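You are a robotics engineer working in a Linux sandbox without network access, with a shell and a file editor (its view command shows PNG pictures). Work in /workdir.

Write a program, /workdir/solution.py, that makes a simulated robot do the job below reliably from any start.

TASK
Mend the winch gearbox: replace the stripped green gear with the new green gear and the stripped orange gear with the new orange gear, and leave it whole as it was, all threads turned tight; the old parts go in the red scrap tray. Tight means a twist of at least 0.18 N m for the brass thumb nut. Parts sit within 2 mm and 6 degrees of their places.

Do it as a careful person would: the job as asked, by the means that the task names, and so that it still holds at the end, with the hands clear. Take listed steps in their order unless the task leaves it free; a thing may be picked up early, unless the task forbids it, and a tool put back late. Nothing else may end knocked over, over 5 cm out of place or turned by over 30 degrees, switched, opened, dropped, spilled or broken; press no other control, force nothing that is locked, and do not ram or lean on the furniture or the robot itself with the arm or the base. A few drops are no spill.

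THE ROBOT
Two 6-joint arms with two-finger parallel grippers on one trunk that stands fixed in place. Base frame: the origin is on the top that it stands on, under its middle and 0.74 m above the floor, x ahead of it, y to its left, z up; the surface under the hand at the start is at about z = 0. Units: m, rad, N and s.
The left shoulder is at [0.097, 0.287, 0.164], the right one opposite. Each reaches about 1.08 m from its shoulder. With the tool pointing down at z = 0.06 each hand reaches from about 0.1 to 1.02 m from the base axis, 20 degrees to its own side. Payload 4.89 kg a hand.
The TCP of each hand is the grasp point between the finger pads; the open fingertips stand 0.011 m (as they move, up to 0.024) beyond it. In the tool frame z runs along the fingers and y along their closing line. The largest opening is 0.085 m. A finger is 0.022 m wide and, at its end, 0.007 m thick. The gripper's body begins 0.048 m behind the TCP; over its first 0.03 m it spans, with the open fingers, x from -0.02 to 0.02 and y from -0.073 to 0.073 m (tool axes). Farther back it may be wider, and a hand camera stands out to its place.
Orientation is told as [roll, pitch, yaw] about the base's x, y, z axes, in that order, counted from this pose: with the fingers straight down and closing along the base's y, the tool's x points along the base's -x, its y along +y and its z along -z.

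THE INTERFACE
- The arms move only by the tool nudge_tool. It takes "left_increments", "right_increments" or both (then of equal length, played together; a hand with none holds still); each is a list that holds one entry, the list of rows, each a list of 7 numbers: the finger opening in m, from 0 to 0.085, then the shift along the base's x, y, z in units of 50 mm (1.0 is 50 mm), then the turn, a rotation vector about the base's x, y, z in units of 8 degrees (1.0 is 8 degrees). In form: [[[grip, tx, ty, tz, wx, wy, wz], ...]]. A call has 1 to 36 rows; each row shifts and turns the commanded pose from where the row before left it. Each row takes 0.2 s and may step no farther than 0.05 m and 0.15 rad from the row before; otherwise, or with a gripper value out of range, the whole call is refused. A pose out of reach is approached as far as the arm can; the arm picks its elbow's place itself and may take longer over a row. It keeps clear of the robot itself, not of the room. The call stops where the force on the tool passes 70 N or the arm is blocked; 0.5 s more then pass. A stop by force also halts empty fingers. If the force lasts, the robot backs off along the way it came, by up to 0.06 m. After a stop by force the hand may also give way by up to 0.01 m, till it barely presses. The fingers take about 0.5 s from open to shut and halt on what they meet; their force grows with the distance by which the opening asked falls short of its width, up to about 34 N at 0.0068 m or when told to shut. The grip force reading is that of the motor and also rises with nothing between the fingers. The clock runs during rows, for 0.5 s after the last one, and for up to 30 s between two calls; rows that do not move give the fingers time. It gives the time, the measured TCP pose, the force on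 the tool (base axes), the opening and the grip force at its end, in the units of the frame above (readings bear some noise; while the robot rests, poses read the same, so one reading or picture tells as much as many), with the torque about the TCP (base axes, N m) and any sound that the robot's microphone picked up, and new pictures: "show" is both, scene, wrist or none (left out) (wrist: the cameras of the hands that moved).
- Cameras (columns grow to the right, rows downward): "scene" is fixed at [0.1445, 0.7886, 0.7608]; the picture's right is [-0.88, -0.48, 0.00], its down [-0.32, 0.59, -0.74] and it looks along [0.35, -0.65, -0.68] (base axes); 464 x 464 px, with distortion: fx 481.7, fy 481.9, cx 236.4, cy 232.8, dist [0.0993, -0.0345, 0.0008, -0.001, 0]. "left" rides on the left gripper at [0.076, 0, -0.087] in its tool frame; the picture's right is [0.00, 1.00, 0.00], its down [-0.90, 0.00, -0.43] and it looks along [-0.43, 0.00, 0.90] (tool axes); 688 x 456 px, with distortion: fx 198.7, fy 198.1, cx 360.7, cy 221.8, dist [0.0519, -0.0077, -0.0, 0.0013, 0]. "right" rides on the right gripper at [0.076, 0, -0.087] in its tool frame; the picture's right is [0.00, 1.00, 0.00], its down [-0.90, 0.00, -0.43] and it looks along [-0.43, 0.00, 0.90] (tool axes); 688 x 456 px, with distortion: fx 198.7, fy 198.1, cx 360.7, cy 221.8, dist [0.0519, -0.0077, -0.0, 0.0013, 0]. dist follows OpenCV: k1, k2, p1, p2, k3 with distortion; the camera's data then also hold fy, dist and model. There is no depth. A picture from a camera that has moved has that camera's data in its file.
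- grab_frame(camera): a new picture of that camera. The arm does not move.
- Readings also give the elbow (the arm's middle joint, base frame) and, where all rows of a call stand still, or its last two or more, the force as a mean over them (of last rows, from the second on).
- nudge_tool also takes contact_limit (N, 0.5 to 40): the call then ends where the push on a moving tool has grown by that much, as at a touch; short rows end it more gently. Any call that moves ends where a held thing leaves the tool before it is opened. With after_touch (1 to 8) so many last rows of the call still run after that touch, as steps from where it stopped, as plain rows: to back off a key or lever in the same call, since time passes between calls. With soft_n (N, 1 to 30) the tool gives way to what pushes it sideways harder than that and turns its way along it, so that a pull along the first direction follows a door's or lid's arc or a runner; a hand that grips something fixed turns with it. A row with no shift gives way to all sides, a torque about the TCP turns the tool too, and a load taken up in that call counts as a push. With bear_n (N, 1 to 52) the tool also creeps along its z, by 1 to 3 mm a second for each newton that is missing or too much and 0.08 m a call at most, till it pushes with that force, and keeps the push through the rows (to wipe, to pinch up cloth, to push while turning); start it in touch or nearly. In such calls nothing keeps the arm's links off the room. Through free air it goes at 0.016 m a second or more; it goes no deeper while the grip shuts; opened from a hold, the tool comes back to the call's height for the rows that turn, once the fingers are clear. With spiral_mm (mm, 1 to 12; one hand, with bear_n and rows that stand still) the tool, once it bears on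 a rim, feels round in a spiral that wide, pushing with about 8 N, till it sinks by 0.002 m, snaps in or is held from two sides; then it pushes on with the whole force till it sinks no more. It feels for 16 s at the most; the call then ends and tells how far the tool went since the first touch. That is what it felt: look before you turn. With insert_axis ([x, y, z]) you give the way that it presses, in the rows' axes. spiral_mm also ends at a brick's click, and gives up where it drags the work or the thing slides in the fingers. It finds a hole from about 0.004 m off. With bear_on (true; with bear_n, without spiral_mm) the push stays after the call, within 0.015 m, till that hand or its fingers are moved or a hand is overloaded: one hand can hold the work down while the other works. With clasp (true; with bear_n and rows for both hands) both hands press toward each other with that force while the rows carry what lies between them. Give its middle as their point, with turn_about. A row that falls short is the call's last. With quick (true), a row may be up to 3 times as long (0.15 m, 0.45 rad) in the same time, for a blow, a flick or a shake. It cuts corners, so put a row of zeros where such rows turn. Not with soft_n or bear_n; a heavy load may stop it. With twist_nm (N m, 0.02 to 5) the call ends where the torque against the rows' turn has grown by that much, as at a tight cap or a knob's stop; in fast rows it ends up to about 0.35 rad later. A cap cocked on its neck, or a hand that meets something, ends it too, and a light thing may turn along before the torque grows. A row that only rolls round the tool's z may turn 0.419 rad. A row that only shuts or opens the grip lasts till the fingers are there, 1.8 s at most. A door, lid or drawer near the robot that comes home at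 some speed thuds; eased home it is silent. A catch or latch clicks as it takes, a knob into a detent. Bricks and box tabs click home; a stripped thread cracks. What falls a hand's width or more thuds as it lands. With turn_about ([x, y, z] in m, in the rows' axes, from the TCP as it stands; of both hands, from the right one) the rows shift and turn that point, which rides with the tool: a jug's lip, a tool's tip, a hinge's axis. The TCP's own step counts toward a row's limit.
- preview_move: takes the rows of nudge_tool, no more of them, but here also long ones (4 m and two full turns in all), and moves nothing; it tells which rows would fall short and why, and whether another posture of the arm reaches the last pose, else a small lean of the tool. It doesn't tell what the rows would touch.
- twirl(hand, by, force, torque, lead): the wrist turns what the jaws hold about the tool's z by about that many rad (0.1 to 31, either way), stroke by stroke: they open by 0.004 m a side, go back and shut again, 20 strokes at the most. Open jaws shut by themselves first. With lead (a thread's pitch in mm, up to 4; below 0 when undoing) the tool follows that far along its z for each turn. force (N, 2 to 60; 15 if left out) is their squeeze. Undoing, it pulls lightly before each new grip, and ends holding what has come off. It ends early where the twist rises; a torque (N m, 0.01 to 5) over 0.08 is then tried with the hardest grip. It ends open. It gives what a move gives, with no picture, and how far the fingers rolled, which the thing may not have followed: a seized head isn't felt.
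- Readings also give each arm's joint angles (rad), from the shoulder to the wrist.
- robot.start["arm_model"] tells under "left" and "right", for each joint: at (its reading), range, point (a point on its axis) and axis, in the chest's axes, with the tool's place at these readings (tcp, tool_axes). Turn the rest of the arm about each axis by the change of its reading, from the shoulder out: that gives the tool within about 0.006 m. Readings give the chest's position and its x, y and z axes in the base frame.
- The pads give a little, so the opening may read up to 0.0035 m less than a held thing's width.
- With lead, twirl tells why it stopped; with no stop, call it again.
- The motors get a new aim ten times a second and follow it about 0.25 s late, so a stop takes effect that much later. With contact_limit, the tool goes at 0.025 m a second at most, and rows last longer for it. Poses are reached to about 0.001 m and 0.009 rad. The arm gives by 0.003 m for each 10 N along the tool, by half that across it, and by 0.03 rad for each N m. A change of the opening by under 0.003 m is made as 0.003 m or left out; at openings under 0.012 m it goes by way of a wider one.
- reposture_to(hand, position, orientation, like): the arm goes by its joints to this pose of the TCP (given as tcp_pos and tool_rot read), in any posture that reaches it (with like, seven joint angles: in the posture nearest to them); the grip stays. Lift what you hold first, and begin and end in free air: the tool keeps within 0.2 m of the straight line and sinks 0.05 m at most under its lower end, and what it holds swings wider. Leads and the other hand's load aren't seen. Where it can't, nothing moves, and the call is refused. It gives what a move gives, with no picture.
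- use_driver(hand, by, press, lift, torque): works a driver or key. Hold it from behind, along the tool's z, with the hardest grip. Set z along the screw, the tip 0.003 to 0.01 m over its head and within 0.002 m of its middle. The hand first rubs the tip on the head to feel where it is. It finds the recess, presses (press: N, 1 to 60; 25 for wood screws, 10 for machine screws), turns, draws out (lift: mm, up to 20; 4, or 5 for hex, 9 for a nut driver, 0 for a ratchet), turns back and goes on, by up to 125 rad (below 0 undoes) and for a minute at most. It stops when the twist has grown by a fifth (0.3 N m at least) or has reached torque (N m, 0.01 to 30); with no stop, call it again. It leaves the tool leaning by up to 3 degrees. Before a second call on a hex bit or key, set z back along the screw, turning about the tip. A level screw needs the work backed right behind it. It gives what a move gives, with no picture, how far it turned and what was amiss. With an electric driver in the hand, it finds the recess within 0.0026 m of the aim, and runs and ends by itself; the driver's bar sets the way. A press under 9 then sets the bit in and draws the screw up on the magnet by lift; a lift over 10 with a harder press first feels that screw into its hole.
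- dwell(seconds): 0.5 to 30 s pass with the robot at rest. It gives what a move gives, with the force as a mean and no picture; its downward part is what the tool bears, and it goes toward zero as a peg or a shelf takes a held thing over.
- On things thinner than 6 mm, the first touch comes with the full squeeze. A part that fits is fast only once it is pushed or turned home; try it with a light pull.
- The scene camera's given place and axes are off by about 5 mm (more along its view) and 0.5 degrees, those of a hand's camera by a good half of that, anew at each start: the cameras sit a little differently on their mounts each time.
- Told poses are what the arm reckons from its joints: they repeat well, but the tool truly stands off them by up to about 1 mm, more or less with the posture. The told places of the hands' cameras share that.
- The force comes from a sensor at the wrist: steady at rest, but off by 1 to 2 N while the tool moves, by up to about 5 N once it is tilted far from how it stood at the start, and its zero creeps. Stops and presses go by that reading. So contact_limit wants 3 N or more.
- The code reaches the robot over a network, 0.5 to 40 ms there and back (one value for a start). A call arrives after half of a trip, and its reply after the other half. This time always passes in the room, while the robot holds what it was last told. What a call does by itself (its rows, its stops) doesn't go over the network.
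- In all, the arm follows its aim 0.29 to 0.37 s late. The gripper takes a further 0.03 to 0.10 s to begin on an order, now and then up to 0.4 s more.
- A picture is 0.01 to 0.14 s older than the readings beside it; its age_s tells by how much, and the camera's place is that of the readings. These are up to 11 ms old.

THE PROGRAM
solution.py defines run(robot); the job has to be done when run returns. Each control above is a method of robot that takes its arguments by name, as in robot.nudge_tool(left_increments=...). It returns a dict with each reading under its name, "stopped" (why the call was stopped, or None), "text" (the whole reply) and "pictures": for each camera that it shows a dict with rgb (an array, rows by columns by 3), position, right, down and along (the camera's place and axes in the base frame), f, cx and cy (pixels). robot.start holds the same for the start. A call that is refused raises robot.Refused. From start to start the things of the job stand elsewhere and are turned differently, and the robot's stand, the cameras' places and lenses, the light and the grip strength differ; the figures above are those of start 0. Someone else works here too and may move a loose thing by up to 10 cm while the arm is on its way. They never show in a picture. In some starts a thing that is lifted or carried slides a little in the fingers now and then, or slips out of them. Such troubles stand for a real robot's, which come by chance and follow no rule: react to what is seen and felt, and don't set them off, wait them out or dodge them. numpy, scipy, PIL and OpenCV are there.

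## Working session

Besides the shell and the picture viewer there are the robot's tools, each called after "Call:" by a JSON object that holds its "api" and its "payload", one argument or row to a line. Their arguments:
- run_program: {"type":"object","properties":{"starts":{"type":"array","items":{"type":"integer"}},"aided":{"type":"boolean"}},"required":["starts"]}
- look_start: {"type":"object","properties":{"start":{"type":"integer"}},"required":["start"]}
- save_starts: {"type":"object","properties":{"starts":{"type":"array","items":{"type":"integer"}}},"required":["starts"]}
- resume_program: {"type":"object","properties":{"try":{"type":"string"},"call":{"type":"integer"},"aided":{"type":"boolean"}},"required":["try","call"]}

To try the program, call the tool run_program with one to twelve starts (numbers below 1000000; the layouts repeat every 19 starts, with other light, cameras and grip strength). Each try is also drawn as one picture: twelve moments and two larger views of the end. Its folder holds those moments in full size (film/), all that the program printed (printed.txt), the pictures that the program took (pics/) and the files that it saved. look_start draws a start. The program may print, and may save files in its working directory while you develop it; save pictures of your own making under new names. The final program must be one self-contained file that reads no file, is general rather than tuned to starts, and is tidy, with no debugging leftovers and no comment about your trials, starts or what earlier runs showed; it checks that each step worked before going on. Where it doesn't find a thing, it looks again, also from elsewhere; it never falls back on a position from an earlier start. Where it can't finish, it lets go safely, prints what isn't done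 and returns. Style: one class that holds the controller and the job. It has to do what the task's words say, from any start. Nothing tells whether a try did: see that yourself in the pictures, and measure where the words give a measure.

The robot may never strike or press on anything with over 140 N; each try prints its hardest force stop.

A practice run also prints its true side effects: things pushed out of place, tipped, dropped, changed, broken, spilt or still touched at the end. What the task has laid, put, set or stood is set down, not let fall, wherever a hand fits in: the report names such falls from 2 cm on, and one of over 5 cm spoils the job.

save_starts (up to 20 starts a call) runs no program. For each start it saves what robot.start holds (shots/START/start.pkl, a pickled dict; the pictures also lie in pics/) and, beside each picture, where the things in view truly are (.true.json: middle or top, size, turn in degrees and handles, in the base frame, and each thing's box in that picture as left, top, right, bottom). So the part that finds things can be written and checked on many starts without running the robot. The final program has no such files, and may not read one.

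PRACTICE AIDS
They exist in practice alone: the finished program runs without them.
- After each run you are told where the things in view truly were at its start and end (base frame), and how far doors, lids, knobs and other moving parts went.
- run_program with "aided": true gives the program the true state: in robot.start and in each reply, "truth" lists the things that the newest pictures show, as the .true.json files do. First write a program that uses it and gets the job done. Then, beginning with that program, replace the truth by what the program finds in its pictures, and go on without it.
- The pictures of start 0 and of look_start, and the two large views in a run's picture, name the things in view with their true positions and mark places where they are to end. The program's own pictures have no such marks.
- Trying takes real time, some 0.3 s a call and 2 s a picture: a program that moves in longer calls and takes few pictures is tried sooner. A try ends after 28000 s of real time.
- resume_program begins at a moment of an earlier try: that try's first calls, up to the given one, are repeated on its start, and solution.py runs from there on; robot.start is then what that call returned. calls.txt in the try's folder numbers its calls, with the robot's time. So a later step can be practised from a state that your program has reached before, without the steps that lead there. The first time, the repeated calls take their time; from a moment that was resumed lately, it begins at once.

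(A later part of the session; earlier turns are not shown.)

View /tmp/m1.png

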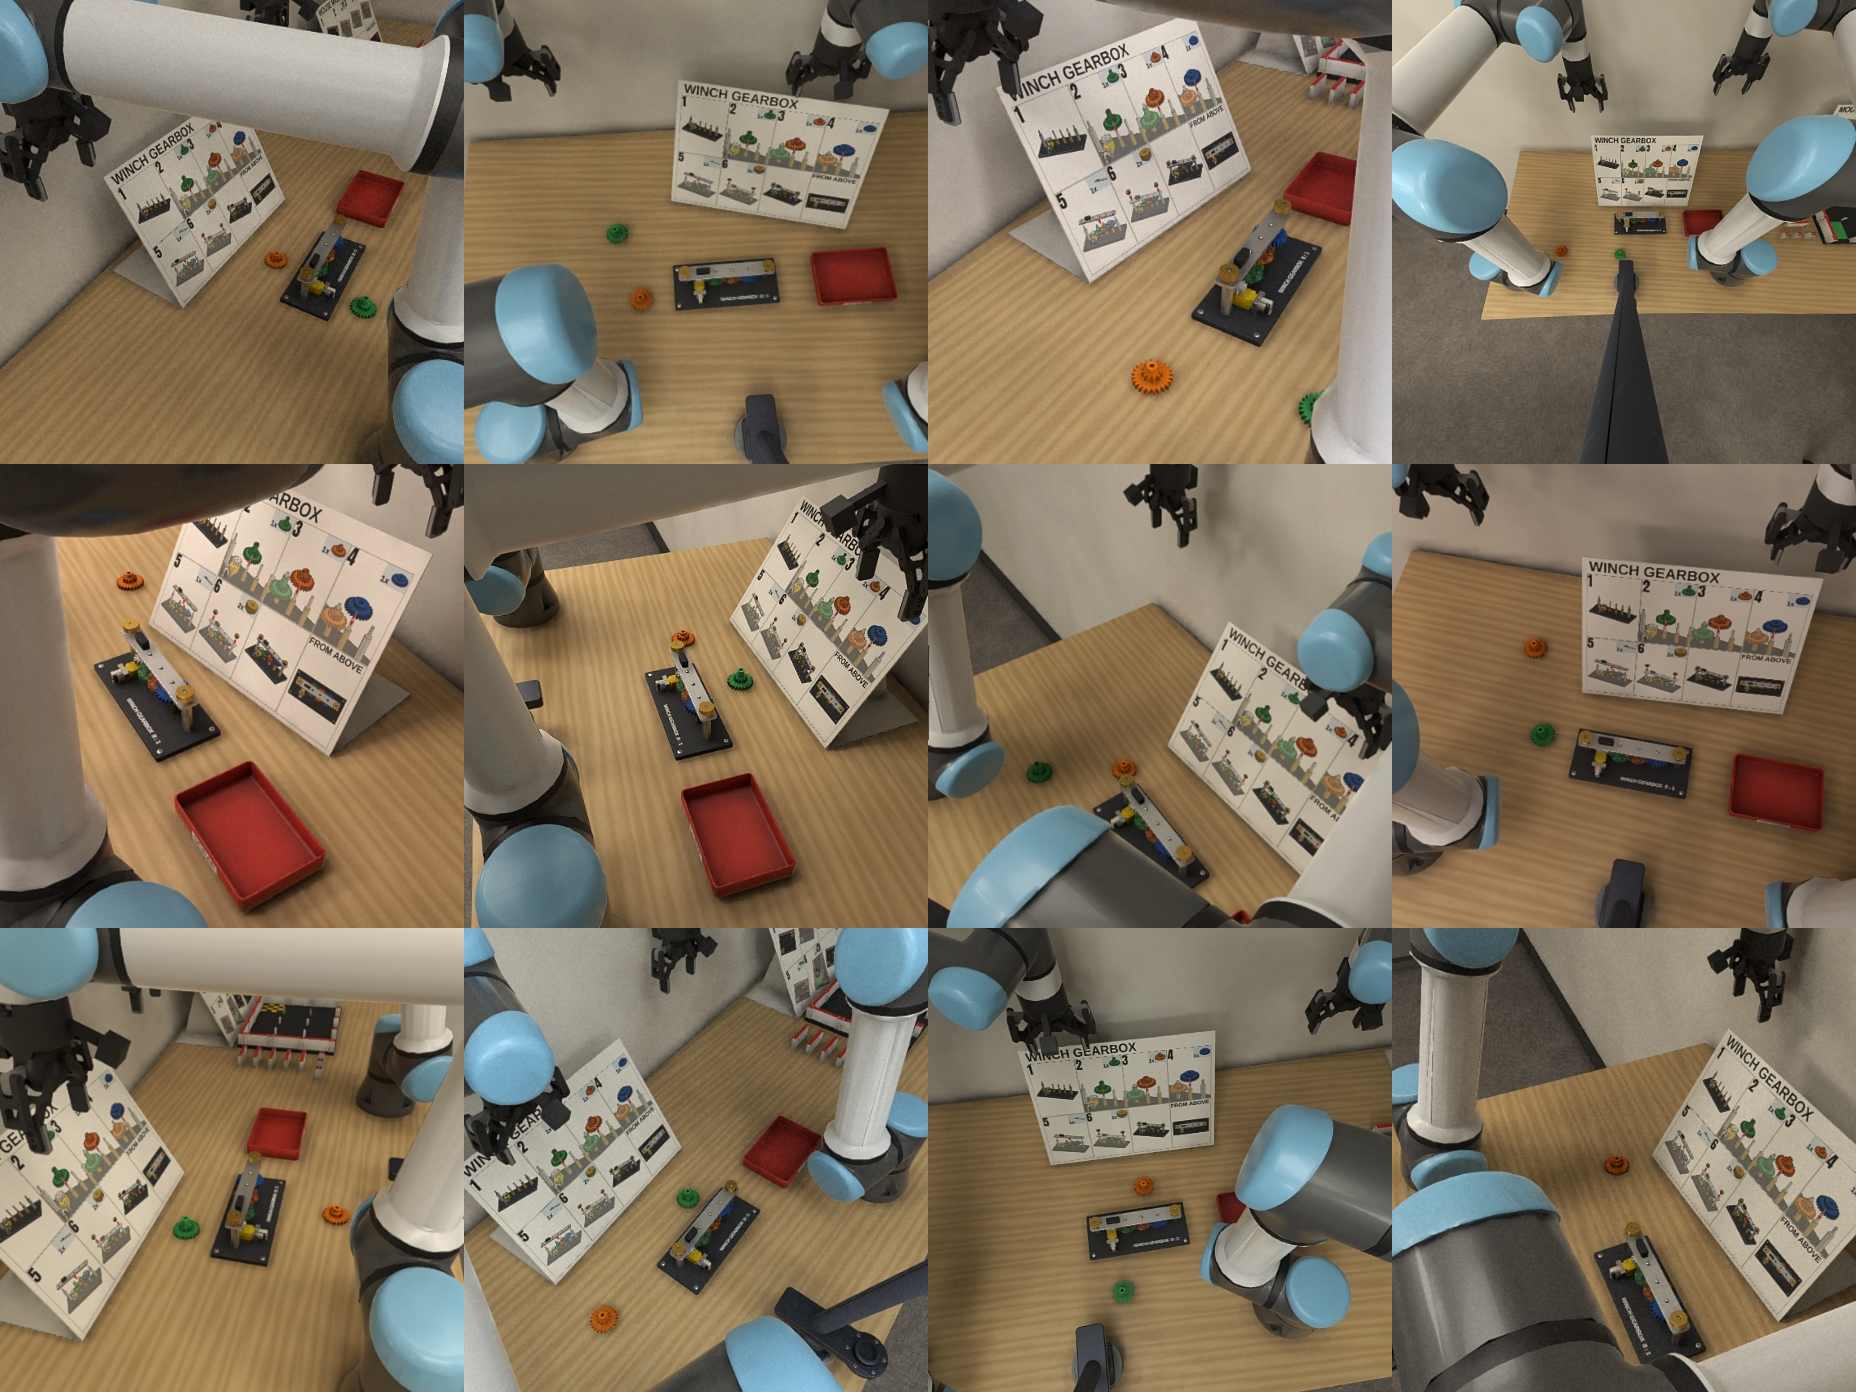

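View /tmp/m2.png

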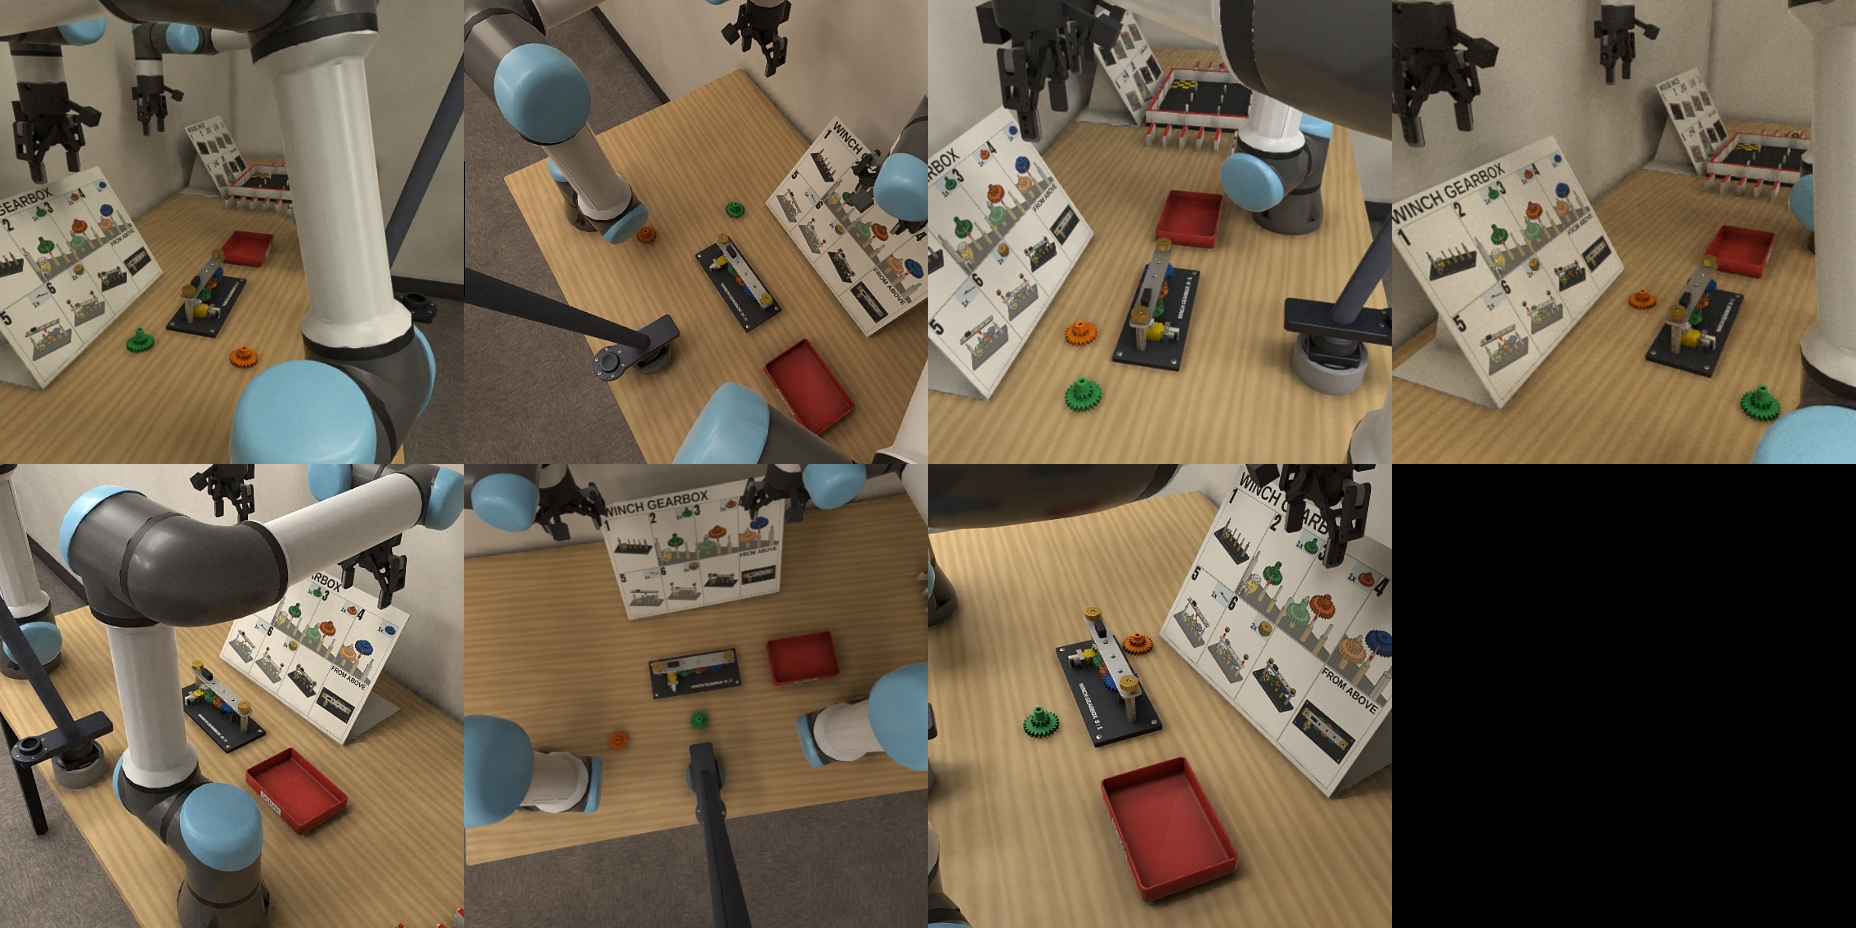

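```bash
cd /workdir; python3 -c "
import cv2,numpy as np
a=cv2.imread('shots/4/pics/000_scene.png'); b=cv2.imread('shots/2/pics/000_scene.png')
c=cv2.imread('shots/18/pics/000_scene.png')
f=lambda i:cv2.resize(i,None,fx=3,fy=3,interpolation=cv2.INTER_CUBIC)
cv2.imwrite('/tmp/a.png',f(b[:360,50:400]))
cv2.imwrite('/tmp/b.png',f(a[:330,80:440]))
"
```

```text
(no output)
```

View /tmp/a.png

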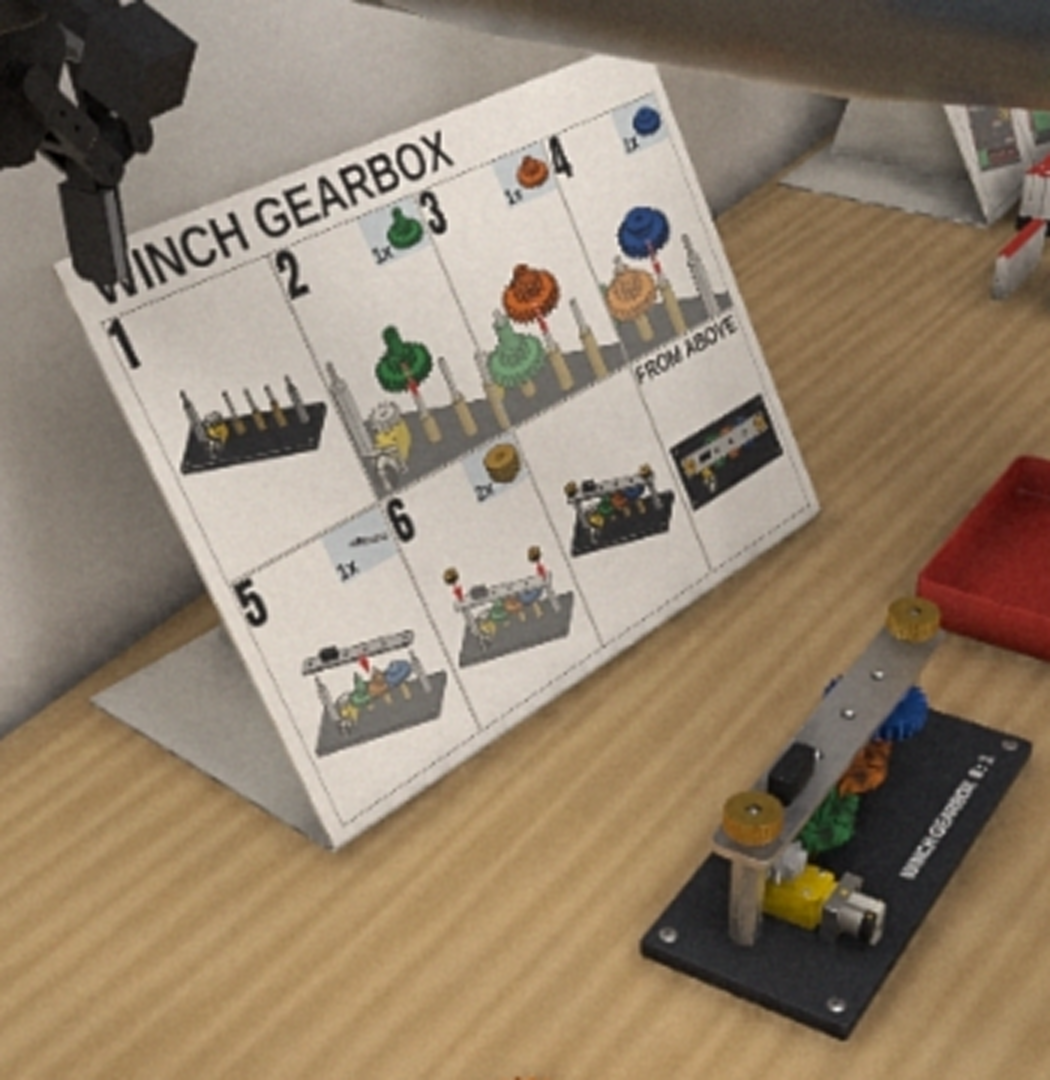

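View /tmp/b.png

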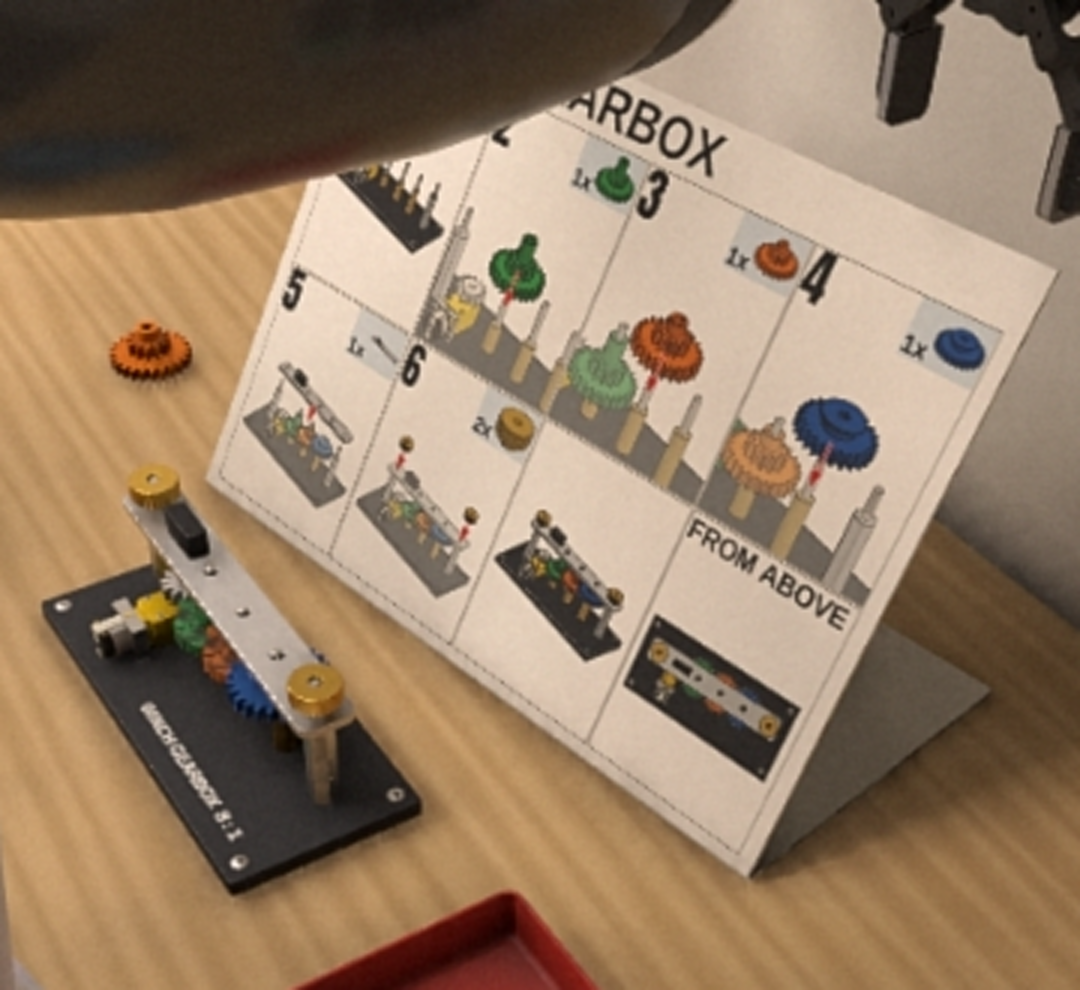

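```bash
mkdir -p /workdir/dev; cd /workdir; cat > dev/base.py <<'EOF'
import numpy as np, cv2, pickle, time
from scipy.spatial.transform import Rotation as Rot
R0=np.diag([-1.,1,-1])
def rpy2R(r): return Rot.from_euler('xyz',r).as_matrix()@R0
class X:
    def __init__(s,robot):
        s.r=robot; s.last=robot.start; s.grip={'left':0.085,'right':0.085}; s.n=0; s.log=[]
        for h in s.grip: s.grip[h]=min(0.085,max(0,s.last[h+'_opening']))
    def pos(s,h): return np.array(s.last[h+'_tcp_pos'])
    def rot(s,h): return rpy2R(s.last[h+'_tool_rot'])
    def rows(s,h,p,R,g=None,v=0.045,w=0.14):
        g=s.grip[h] if g is None else g
        d=np.array(p)-s.pos(h); rv=Rot.from_matrix(R@s.rot(h).T).as_rotvec()
        n=int(max(1,np.ceil(np.linalg.norm(d)/v),np.ceil(np.linalg.norm(rv)/w)))
        return [[g,*(d/n/0.05),*(np.degrees(rv/n)/8)] for _ in range(n)]
    def nudge(s,h,rows,**k):
        s.grip[h]=rows[-1][0]
        for i in range(0,len(rows),36):
            s.last=s.r.nudge_tool(**{h+'_increments':[[list(map(float,r)) for r in rows[i:i+36]]]},**k)
            s.rep(h)
            if s.last['stopped']: break
        return s.last
    def rep(s,h):
        l=s.last
        print(' t=%.1f'%l['clock'],h[0],l[h+'_tcp_pos'],l[h+'_tool_rot'],'F',l[h+'_contact_force'],'M',l[h+'_moment'],'op',l[h+'_opening'],l[h+'_grasp_force'],'q',l[h+'_joint angles'],'STOP:'+str(l['stopped']) if l['stopped'] else '', l.get('sound',''))
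    def go(s,h,p,rpy=(0,0,0),g=None,v=0.045,w=0.14,**k):
        return s.nudge(h,s.rows(h,p,rpy2R(np.radians(rpy)),g,v,w),**k)
    def setgrip(s,h,g): return s.nudge(h,[[g,0,0,0,0,0,0]])
    def pic(s,c,tag=''):
        r=s.r.grab_frame(camera=c); s.n+=1
        d={k:v for k,v in r.items()}
        d['state']={k:v for k,v in s.last.items() if k!='pictures'}
        pickle.dump(d,open('f%03d_%s_%s.pkl'%(s.n,c,tag),'wb'))
        return r
    def truth(s,name):
        return [t for t in s.r.start['truth'] if t['name']==name]
EOF
cat dev/base.py > solution.py; cat >> solution.py <<'EOF'
def run(robot):
    x=X(robot)
    print(robot.start['truth'])
    print([a for a in dir(robot) if not a.startswith('_')])
    c=np.array([0.33,0.084,0.076])
    r=robot.preview_move(right_increments=[[[0.085,-4,0,0,0,0,0],[0.085,-2,-5.5,-6.7,0,0,0]]])
    print(r)
    r=x.go('left',[0.5,0.6,0.38]); print(r['text']); print(r.keys())
    r=x.go('right',[0.33,0.084,0.37]); r=x.pic('right','top'); print(r['text']); print(r.keys())
    x.go('right',[0.33,0.084,0.2]); x.pic('right','a')
    x.go('right',[0.33,0.084,0.125]); x.pic('right','b')
    x.go('right',[0.33,0.174,0.125]); x.pic('right','c')
    x.go('right',[0.33,-0.005,0.125]); x.pic('right','d')
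    x.go('right',[0.33,0.084,0.125],(0,0,90)); x.pic('right','e')
    x.go('right',[0.33,0.084,0.125],(0,0,0))
    x.go('right',[0.33,0.084,0.125],(0,0,-90)); x.pic('right','f')
    x.go('right',[0.33,0.084,0.2],(0,0,0))
    x.go('right',[0.29,0.084,0.12],(0,-30,0)); x.pic('right','g'); x.pic('scene')
    x.go('right',[0.33,0.084,0.3],(0,0,0))
EOF
```

```text
(no output)
```

Call:
{"api": "run_program", "payload": {
  "starts": [0],
  "aided": true
}}

```text
start 0: the program ran to its end; ended at 24 s after 22 calls; force stops 0; side effects: none; picture: runs/002_start0/film.png
truly, at the start (base frame, m): bearing bar middle [0.33, 0.084, 0.076], turned -90.0 degrees; green gear middle [0.217, 0.138, 0.017], turned -49.0 degrees; orange gear middle [0.426, 0.102, 0.013], turned 177.0 degrees; blue gear middle [0.33, 0.035, 0.057], turned -90.0 degrees; brass thumb nut middle [0.33, 0.174, 0.078], turned -90.0 degrees; brass thumb nut middle [0.33, -0.005, 0.078], turned -90.0 degrees; stripped green gear middle [0.332, 0.108, 0.048], turned -90.0 degrees; stripped orange gear middle [0.332, 0.072, 0.053], turned -90.0 degrees; red scrap tray inside top [0.31, -0.2, 0.004], turned -90.0 degrees; gearbox leaflet middle [0.611, 0.098, 0.133], turned -94.0 degrees
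truly, at the end (base frame, m): bearing bar middle [0.33, 0.084, 0.076], turned -90.0 degrees; green gear middle [0.217, 0.138, 0.017], turned -49.0 degrees; orange gear middle [0.426, 0.102, 0.013], turned 177.0 degrees; blue gear middle [0.33, 0.035, 0.057], turned -90.0 degrees; brass thumb nut middle [0.33, 0.174, 0.078], turned -90.0 degrees; brass thumb nut middle [0.33, -0.005, 0.078], turned -90.0 degrees; stripped green gear middle [0.332, 0.108, 0.048], turned -90.0 degrees; stripped orange gear middle [0.332, 0.072, 0.053], turned -90.0 degrees; red scrap tray inside top [0.31, -0.2, 0.004], turned -90.0 degrees; gearbox leaflet middle [0.611, 0.098, 0.133], turned -94.0 degrees; red scrap tray middle [0.31, -0.2, 0.015], turned -90.0 degrees
bow: [0.147, -0.3772, 0.578]
left joints allow a turn about the tool's z of: [2.269, -3.665]
chest position: [-0.0001, -0.0001, 0.1641]
chest axes: [[1.0, 0.0001, 0.0], [-0.0001, 1.0, 0.0], [0.0, 0.0, 1.0]]
dict_keys(['stopped', 'text', 'clock', 'left_tcp_pos', 'left_tool_rot', 'left_contact_force', 'left_moment', 'left_opening', 'left_grasp_force', 'left_joint angles', 'left_elbow', 'right_tcp_pos', 'right_tool_rot', 'right_contact_force', 'right_moment', 'right_opening', 'right_grasp_force', 'right_joint angles', 'right_elbow', "left joints allow a turn about the tool's z of", 'chest position', 'chest axes', 'truth', 'pictures'])
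 t=3.8 r [0.3289, 0.0842, 0.3702] [-0.002, -0.001, 0.002] F [-0.2, -0.5, -0.3] M [0.08, -0.02, -0.01] op 0.0852 0.0 q [0.845, 0.154, 0.0, 1.346, 1.497, 1.574, 0.845]  
taken
dict_keys(['stopped', 'text', 'taken', 'truth', 'pictures'])
 t=5.2 r [0.3313, 0.0841, 0.2001] [-0.002, 0.002, 0.002] F [0.3, -0.7, -0.3] M [0.1, 0.04, 0.0] op 0.0852 0.1 q [0.841, 0.213, 0.0, 1.714, 1.925, 1.571, 0.84]  
 t=6.3 r [0.3299, 0.0841, 0.1255] [0.0, 0.0, -0.007] F [0.4, -0.7, 0.3] M [0.1, 0.05, 0.0] op 0.0852 0.1 q [0.843, 0.288, 0.0, 1.829, 2.119, 1.571, 0.85]  
 t=7.4 r [0.3294, 0.174, 0.1248] [-0.002, -0.002, 0.002] F [-0.1, -1.3, -0.9] M [0.18, -0.02, -0.01] op 0.0852 0.1 q [0.939, 0.463, 0.0, 1.58, 2.04, 1.573, 0.937]  
 t=8.9 r [0.33, -0.0051, 0.1251] [0.007, -0.002, 0.0] F [0.4, -0.2, 0.0] M [0.02, 0.05, 0.0] op 0.0852 0.1 q [0.717, 0.119, 0.0, 2.047, 2.171, 1.567, 0.717]  
 t=12.0 r [0.3298, 0.0834, 0.1249] [0.003, 0.004, 1.573] F [0.0, -0.6, -0.2] M [0.08, -0.02, 0.0] op 0.0852 0.1 q [0.841, 0.29, 0.0, 1.827, 2.114, 1.571, -0.73]  
 t=15.1 r [0.33, 0.0851, 0.1248] [-0.005, -0.004, -0.002] F [-0.4, -0.1, 0.1] M [0.0, -0.07, -0.01] op 0.0852 0.0 q [0.846, 0.293, 0.0, 1.826, 2.117, 1.576, 0.848]  
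 t=18.1 r [0.3304, 0.0846, 0.1249] [-0.003, 0.0, -1.571] F [0.0, -0.2, -0.1] M [0.04, 0.0, -0.01] op 0.0852 0.1 q [0.841, 0.291, 0.0, 1.826, 2.115, 1.569, 2.412]  
 t=21.2 r [0.3299, 0.084, 0.2006] [0.005, 0.0, 0.0] F [0.1, -0.6, -0.4] M [0.08, 0.02, -0.01] op 0.0852 0.1 q [0.841, 0.208, 0.0, 1.721, 1.932, 1.567, 0.84]  
 t=22.7 r [0.2907, 0.0838, 0.1196] [-0.005, -0.522, 0.002] F [0.1, -0.3, -0.7] M [0.06, -0.06, 0.04] op 0.0852 0.1 q [1.094, 0.278, 0.0, 2.046, 2.578, 2.032, 1.033]  
 t=24.4 r [0.3296, 0.084, 0.3009] [-0.002, -0.003, -0.004] F [0.0, -0.9, -0.3] M [0.12, 0.0, -0.03] op 0.0852 0.1 q [0.845, 0.155, 0.0, 1.52, 1.676, 1.574, 0.848]
```

```bash
cd /workdir; ls -R runs/002_start0 | head -70; head -c 5000 runs/002_start0/printed.txt; cat runs/002_start0/calls.txt
```

```text
runs/002_start0:
calls.txt
f001_right_top.pkl
f002_right_a.pkl
f003_right_b.pkl
f004_right_c.pkl
f005_right_d.pkl
f006_right_e.pkl
f007_right_f.pkl
f008_right_g.pkl
f009_scene_.pkl
film
film.png
pics
printed.txt
solution.py

runs/002_start0/film:
00_0s.png
01_0s.png
02_5s.png
03_5s.png
04_12s.png
05_12s.png
06_18s.png
07_18s.png
08_23s.png
09_23s.png
10_24s.png
11_24s.png

runs/002_start0/pics:
000_left.json
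000_left.png
000_right.json
000_right.png
000_scene.json
000_scene.png
004_right.json
004_right.png
007_right.json
007_right.png
009_right.json
009_right.png
011_right.json
011_right.png
013_right.json
013_right.png
016_right.json
016_right.png
020_right.json
020_right.png
023_right.json
023_right.png
024_scene.json
024_scene.png
[{'name': 'bearing bar', 'centre': [0.33, 0.084, 0.076], 'size': [0.207, 0.03, 0.02], 'yaw': -90.0, 'tilt': 0, 'foot_top_z': [0.066, 0.086]}, {'name': 'green gear', 'centre': [0.217, 0.138, 0.017], 'size': [0.051, 0.051, 0.034], 'yaw': -49.0, 'tilt': 0, 'foot_top_z': [0.0, 0.034]}, {'name': 'orange gear', 'centre': [0.426, 0.102, 0.013], 'size': [0.051, 0.051, 0.025], 'yaw': 177.0, 'tilt': 0, 'foot_top_z': [0.0, 0.025]}, {'name': 'blue gear', 'centre': [0.33, 0.035, 0.057], 'size': [0.051, 0.051, 0.016], 'yaw': -90.0, 'tilt': 0, 'foot_top_z': [0.049, 0.065]}, {'name': 'brass thumb nut', 'centre': [0.33, 0.174, 0.078], 'size': [0.025, 0.025, 0.015], 'yaw': -90.0, 'tilt': 0, 'foot_top_z': [0.071, 0.086]}, {'name': 'brass thumb nut', 'centre': [0.33, -0.005, 0.078], 'size': [0.025, 0.025, 0.015], 'yaw': -90.0, 'tilt': 0, 'foot_top_z': [0.071, 0.086]}, {'name': 'stripped green gear', 'centre': [0.332, 0.108, 0.048], 'size': [0.051, 0.046, 0.034], 'yaw': -90.0, 'tilt': 0, 'foot_top_z': [0.031, 0.065]}, {'name': 'stripped orange gear', 'centre': [0.332, 0.072, 0.053], 'size': [0.051, 0.046, 0.025], 'yaw': -90.0, 'tilt': 0, 'foot_top_z': [0.04, 0.065]}, {'name': 'red scrap tray inside', 'top': [0.31, -0.2, 0.004], 'size': [0.156, 0.106], 'yaw': -90.0}, {'name': 'gearbox leaflet', 'centre': [0.611, 0.098, 0.133], 'size': [0.42, 0.193, 0.265], 'yaw': -94.0, 'tilt': 0, 'foot_top_z': [0.0, 0.265]}]
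['Refused', 'start']
{'stopped': None, 'text': "right hand would fall short: row 2 (row 2: the arm would meet the robot's body; short by 0.048 m and 0.0 rad; no clear posture reaches the last pose from here; it does with the tool turned by [-0.192, 0.192, 0.0] rad about the base axes)", 'right hand would fall short': "row 2 (row 2: the arm would meet the robot's body; short by 0.048 m and 0.0 rad; no clear posture reaches the last pose from here; it does with the tool turned by [-0.192, 0.192, 0.0] rad about the base axes)", 'truth': [{'name': 'bearing bar', 'centre': [0.33, 0.084, 0.076], 'size': [0.207, 0.03, 0.02], 'yaw': -90.0, 'tilt': 0, 'foot_top_z': [0.066, 0.086]}, {'name': 'green gear', 'centre': [0.217, 0.138, 0.017], 'size': [0.051, 0.051, 0.034], 'yaw': -49.0, 'tilt': 0, 'foot_top_z': [0.0, 0.034]}, {'name': 'orange gear', 'centre': [0.426, 0.102, 0.013], 'size': [0.051, 0.051, 0.025], 'yaw': 177.0, 'tilt': 0, 'foot_top_z': [0.0, 0.025]}, {'name': 'blue gear', 'centre': [0.33, 0.035, 0.057], 'size': [0.051, 0.051, 0.016], 'yaw': -90.0, 'tilt': 0, 'foot_top_z': [0.049, 0.065]}, {'name': 'brass thumb nut', 'centre': [0.33, 0.174, 0.078], 'size': [0.025, 0.025, 0.015], 'yaw': -90.0, 'tilt': 0, 'foot_top_z': [0.071, 0.086]}, {'name': 'brass thumb nut', 'centre': [0.33, -0.005, 0.078], 'size': [0.025, 0.025, 0.015], 'yaw': -90.0, 'tilt': 0, 'foot_top_z': [0.071, 0.086]}, {'name': 'stripped green gear', 'centre': [0.332, 0.108, 0.048], 'size': [0.051, 0.046, 0.034], 'yaw': -90.0, 'tilt': 0, 'foot_top_z': [0.031, 0.065]}, {'name': 'stripped orange gear', 'centre': [0.332, 0.072, 0.053], 'size': [0.051, 0.046, 0.025], 'yaw': -90.0, 'tilt': 0, 'foot_top_z': [0.04, 0.065]}, {'name': 'red scrap tray inside', 'top': [0.31, -0.2, 0.004], 'size': [0.156, 0.106], 'yaw': -90.0},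 {'name': 'gearbox leaflet', 'centre': [0.611, 0.098, 0.133], 'size': [0.42, 0.193, 0.265], 'yaw': -94.0, 'tilt': 0, 'foot_top_z': [0.0, 0.265]}], 'pictures': {}}
 t=1.7 l [0.4994, 0.5999, 0.38] [-0.003, -0.002, 0.0] F [-0.2, -1.0, 0.6] M [0.17, -0.04, 0.01] op 0.0852 0.1 q [-0.677, -0.082, 0.0, 1.566, 1.482, 1.567, -0.677]  
clock: 1.7
left_tcp_pos: [0.4994, 0.5999, 0.38]
left_tool_rot: [-0.003, -0.002, 0.0]
left_contact_force: [-0.2, -1.0, 0.6]
left_moment: [0.17, -0.04, 0.01]
left_opening: 0.0852
left_grasp_force: 0.1
left_joint angles: [-0.677, -0.082, 0.0, 1.566, 1.482, 1.567, -0.677]
left_elbow: [0.037, 0.393, 0.5879]
right_tcp_pos: [0.5552, -0.0767, 0.3682]
right_tool_rot: [0.0, 0.0, 0.002]
right_contact_force: [-0.1, 0.0, 0.0]
right_moment: [0.0, 0.0, 0.0]
right_opening: 0.0852
right_grasp_force: 0.0
right_joint angles: [0.382, 0.23, 0.0, 1.258, 1.487, 1.571, 0.38]
right_elbow: [0.147, -0.3772, 0.578]
left joints allow a turn about the tool's z of: [2.269, -3.665]
chest position: [-0.0001, -0.0001, 0.1641]
chest axes: [[1.0, 0.0001, 0.0], [-0.0001, 1.0, 0.0], [0.0, 0.0, 1.0]]
dict_keys(['stopped', 'text', 'clock', 'left_tcp_pos', 'left_tool_rot', 'left_contact_force', 'left_moment', 'left_opening', 'left_grasp_force', 'left_joint angles', 'left_elbow', 'right_tcp_pos', 'right_tool_rot', 'right_contact_force', 'right_moment', 'right_opening', 'right_grasp_force', 'right_joint angles', 'right_elbow', "left joints allow a turn about the tool's z of", 'chest position', 'chest axes', 'truth', 'pictures'])
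 t=3.8 r [0.3289, 0.0842, 0.3702] [-0.002, -0.001, 0.002] F [-0.2, -0.5, -0.3] M [0.08, -0.02, -0.01] op 0.0852 0.0 q [0.845, 0.154, 0.0, 1.346, 1.497, 1.574, 0.845]  
taken
dict_keys(['stopped', 'text', 'taken', 'truth', 'pictures'])
 t=5.2 r [0.3311 0.0 s preview_move
2 1.7 s nudge_tool
3 3.8 s nudge_tool
4 3.8 s grab_frame
5 5.2 s nudge_tool
6 5.3 s grab_frame
7 6.3 s nudge_tool
8 6.3 s grab_frame
9 7.4 s nudge_tool
10 7.4 s grab_frame
11 8.9 s nudge_tool
12 8.9 s grab_frame
13 12.0 s nudge_tool
14 12.0 s grab_frame
15 15.1 s nudge_tool
16 18.1 s nudge_tool
17 18.2 s grab_frame
18 21.2 s nudge_tool
19 22.7 s nudge_tool
20 22.7 s grab_frame
21 22.7 s grab_frame
22 24.4 s nudge_tool
```

View /workdir/runs/002_start0/film.png

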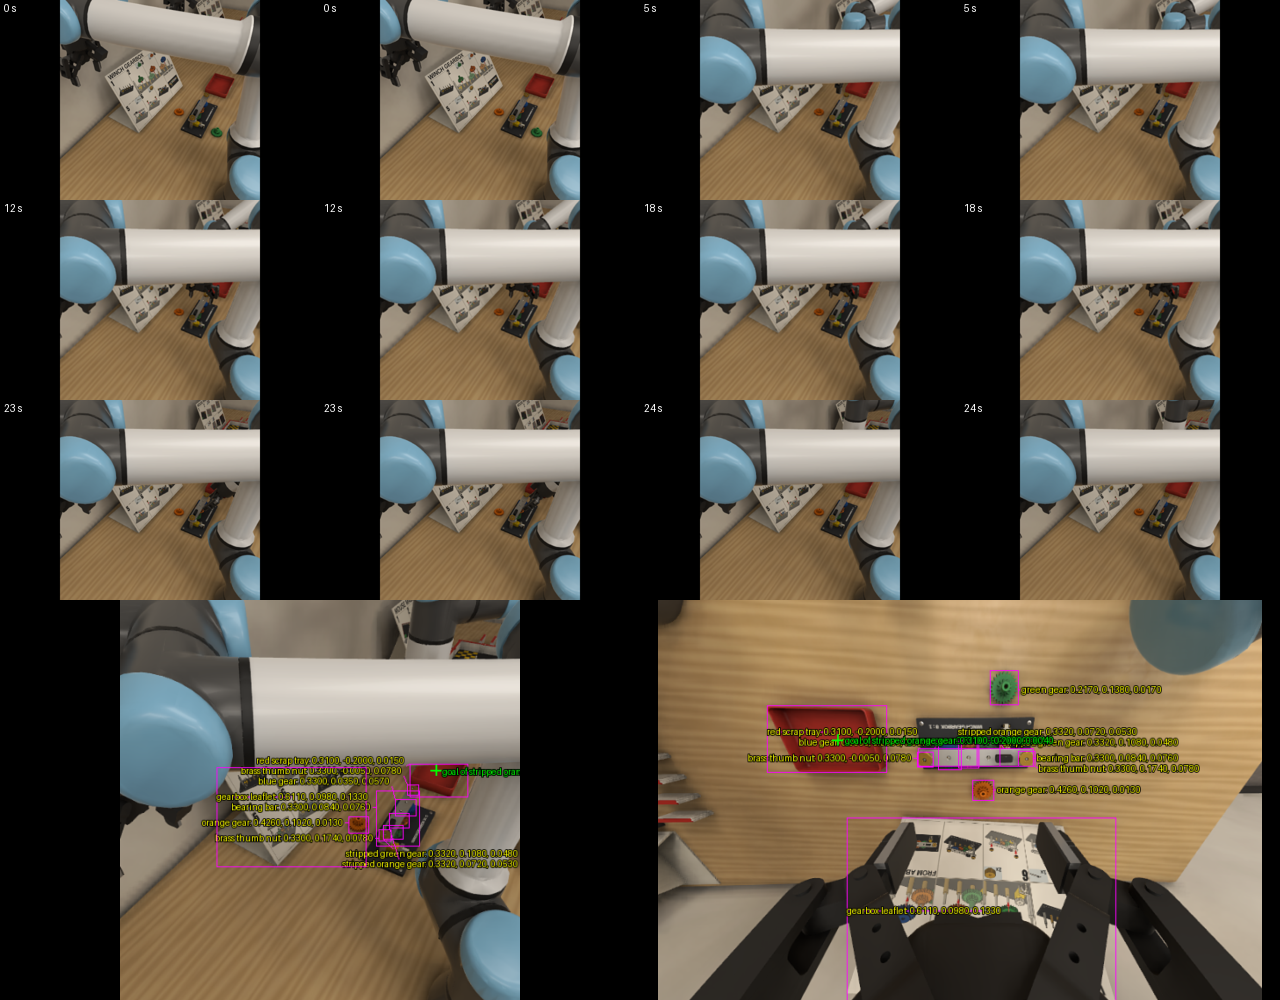

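```bash
cd /workdir; cat > dev/mont.py <<'EOF'
import sys,cv2,numpy as np,pickle,glob
def load(p):
    if p.endswith('.pkl'):
        d=pickle.load(open(p,'rb')); c=list(d['pictures'].values())[0]; return c['rgb'][:,:,::-1].copy()
    return cv2.imread(p)
def mont(paths,cols=2,crop=None,z=1.0,out='/tmp/m.png'):
    ims=[]
    for p in paths:
        i=load(p)
        if crop: i=i[crop[1]:crop[3],crop[0]:crop[2]]
        i=cv2.resize(i,None,fx=z,fy=z,interpolation=cv2.INTER_CUBIC if z>1 else cv2.INTER_AREA)
        cv2.putText(i,p.split('/')[-1][:22],(4,14),0,0.5,(0,255,255),1)
        ims.append(i)
    h=max(i.shape[0] for i in ims); w=max(i.shape[1] for i in ims)
    ims=[cv2.copyMakeBorder(i,0,h-i.shape[0],0,w-i.shape[1],0) for i in ims]
    while len(ims)%cols: ims.append(ims[0]*0)
    cv2.imwrite(out,np.vstack([np.hstack(ims[k:k+cols]) for k in range(0,len(ims),cols)]))
if __name__=='__main__':
    import argparse
    a=argparse.ArgumentParser(); a.add_argument('p',nargs='+'); a.add_argument('-c',type=int,default=2); a.add_argument('-z',type=float,default=1); a.add_argument('-r',default=None); a.add_argument('-o',default='/tmp/m.png')
    a=a.parse_args(); mont(a.p,a.c,list(map(int,a.r.split(','))) if a.r else None,a.z,a.o)
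EOF
python3 dev/mont.py runs/002_start0/f00[3-8]*.pkl -c 2 -z 1.6 -r 100,30,620,330
```

```text
(no output)
```

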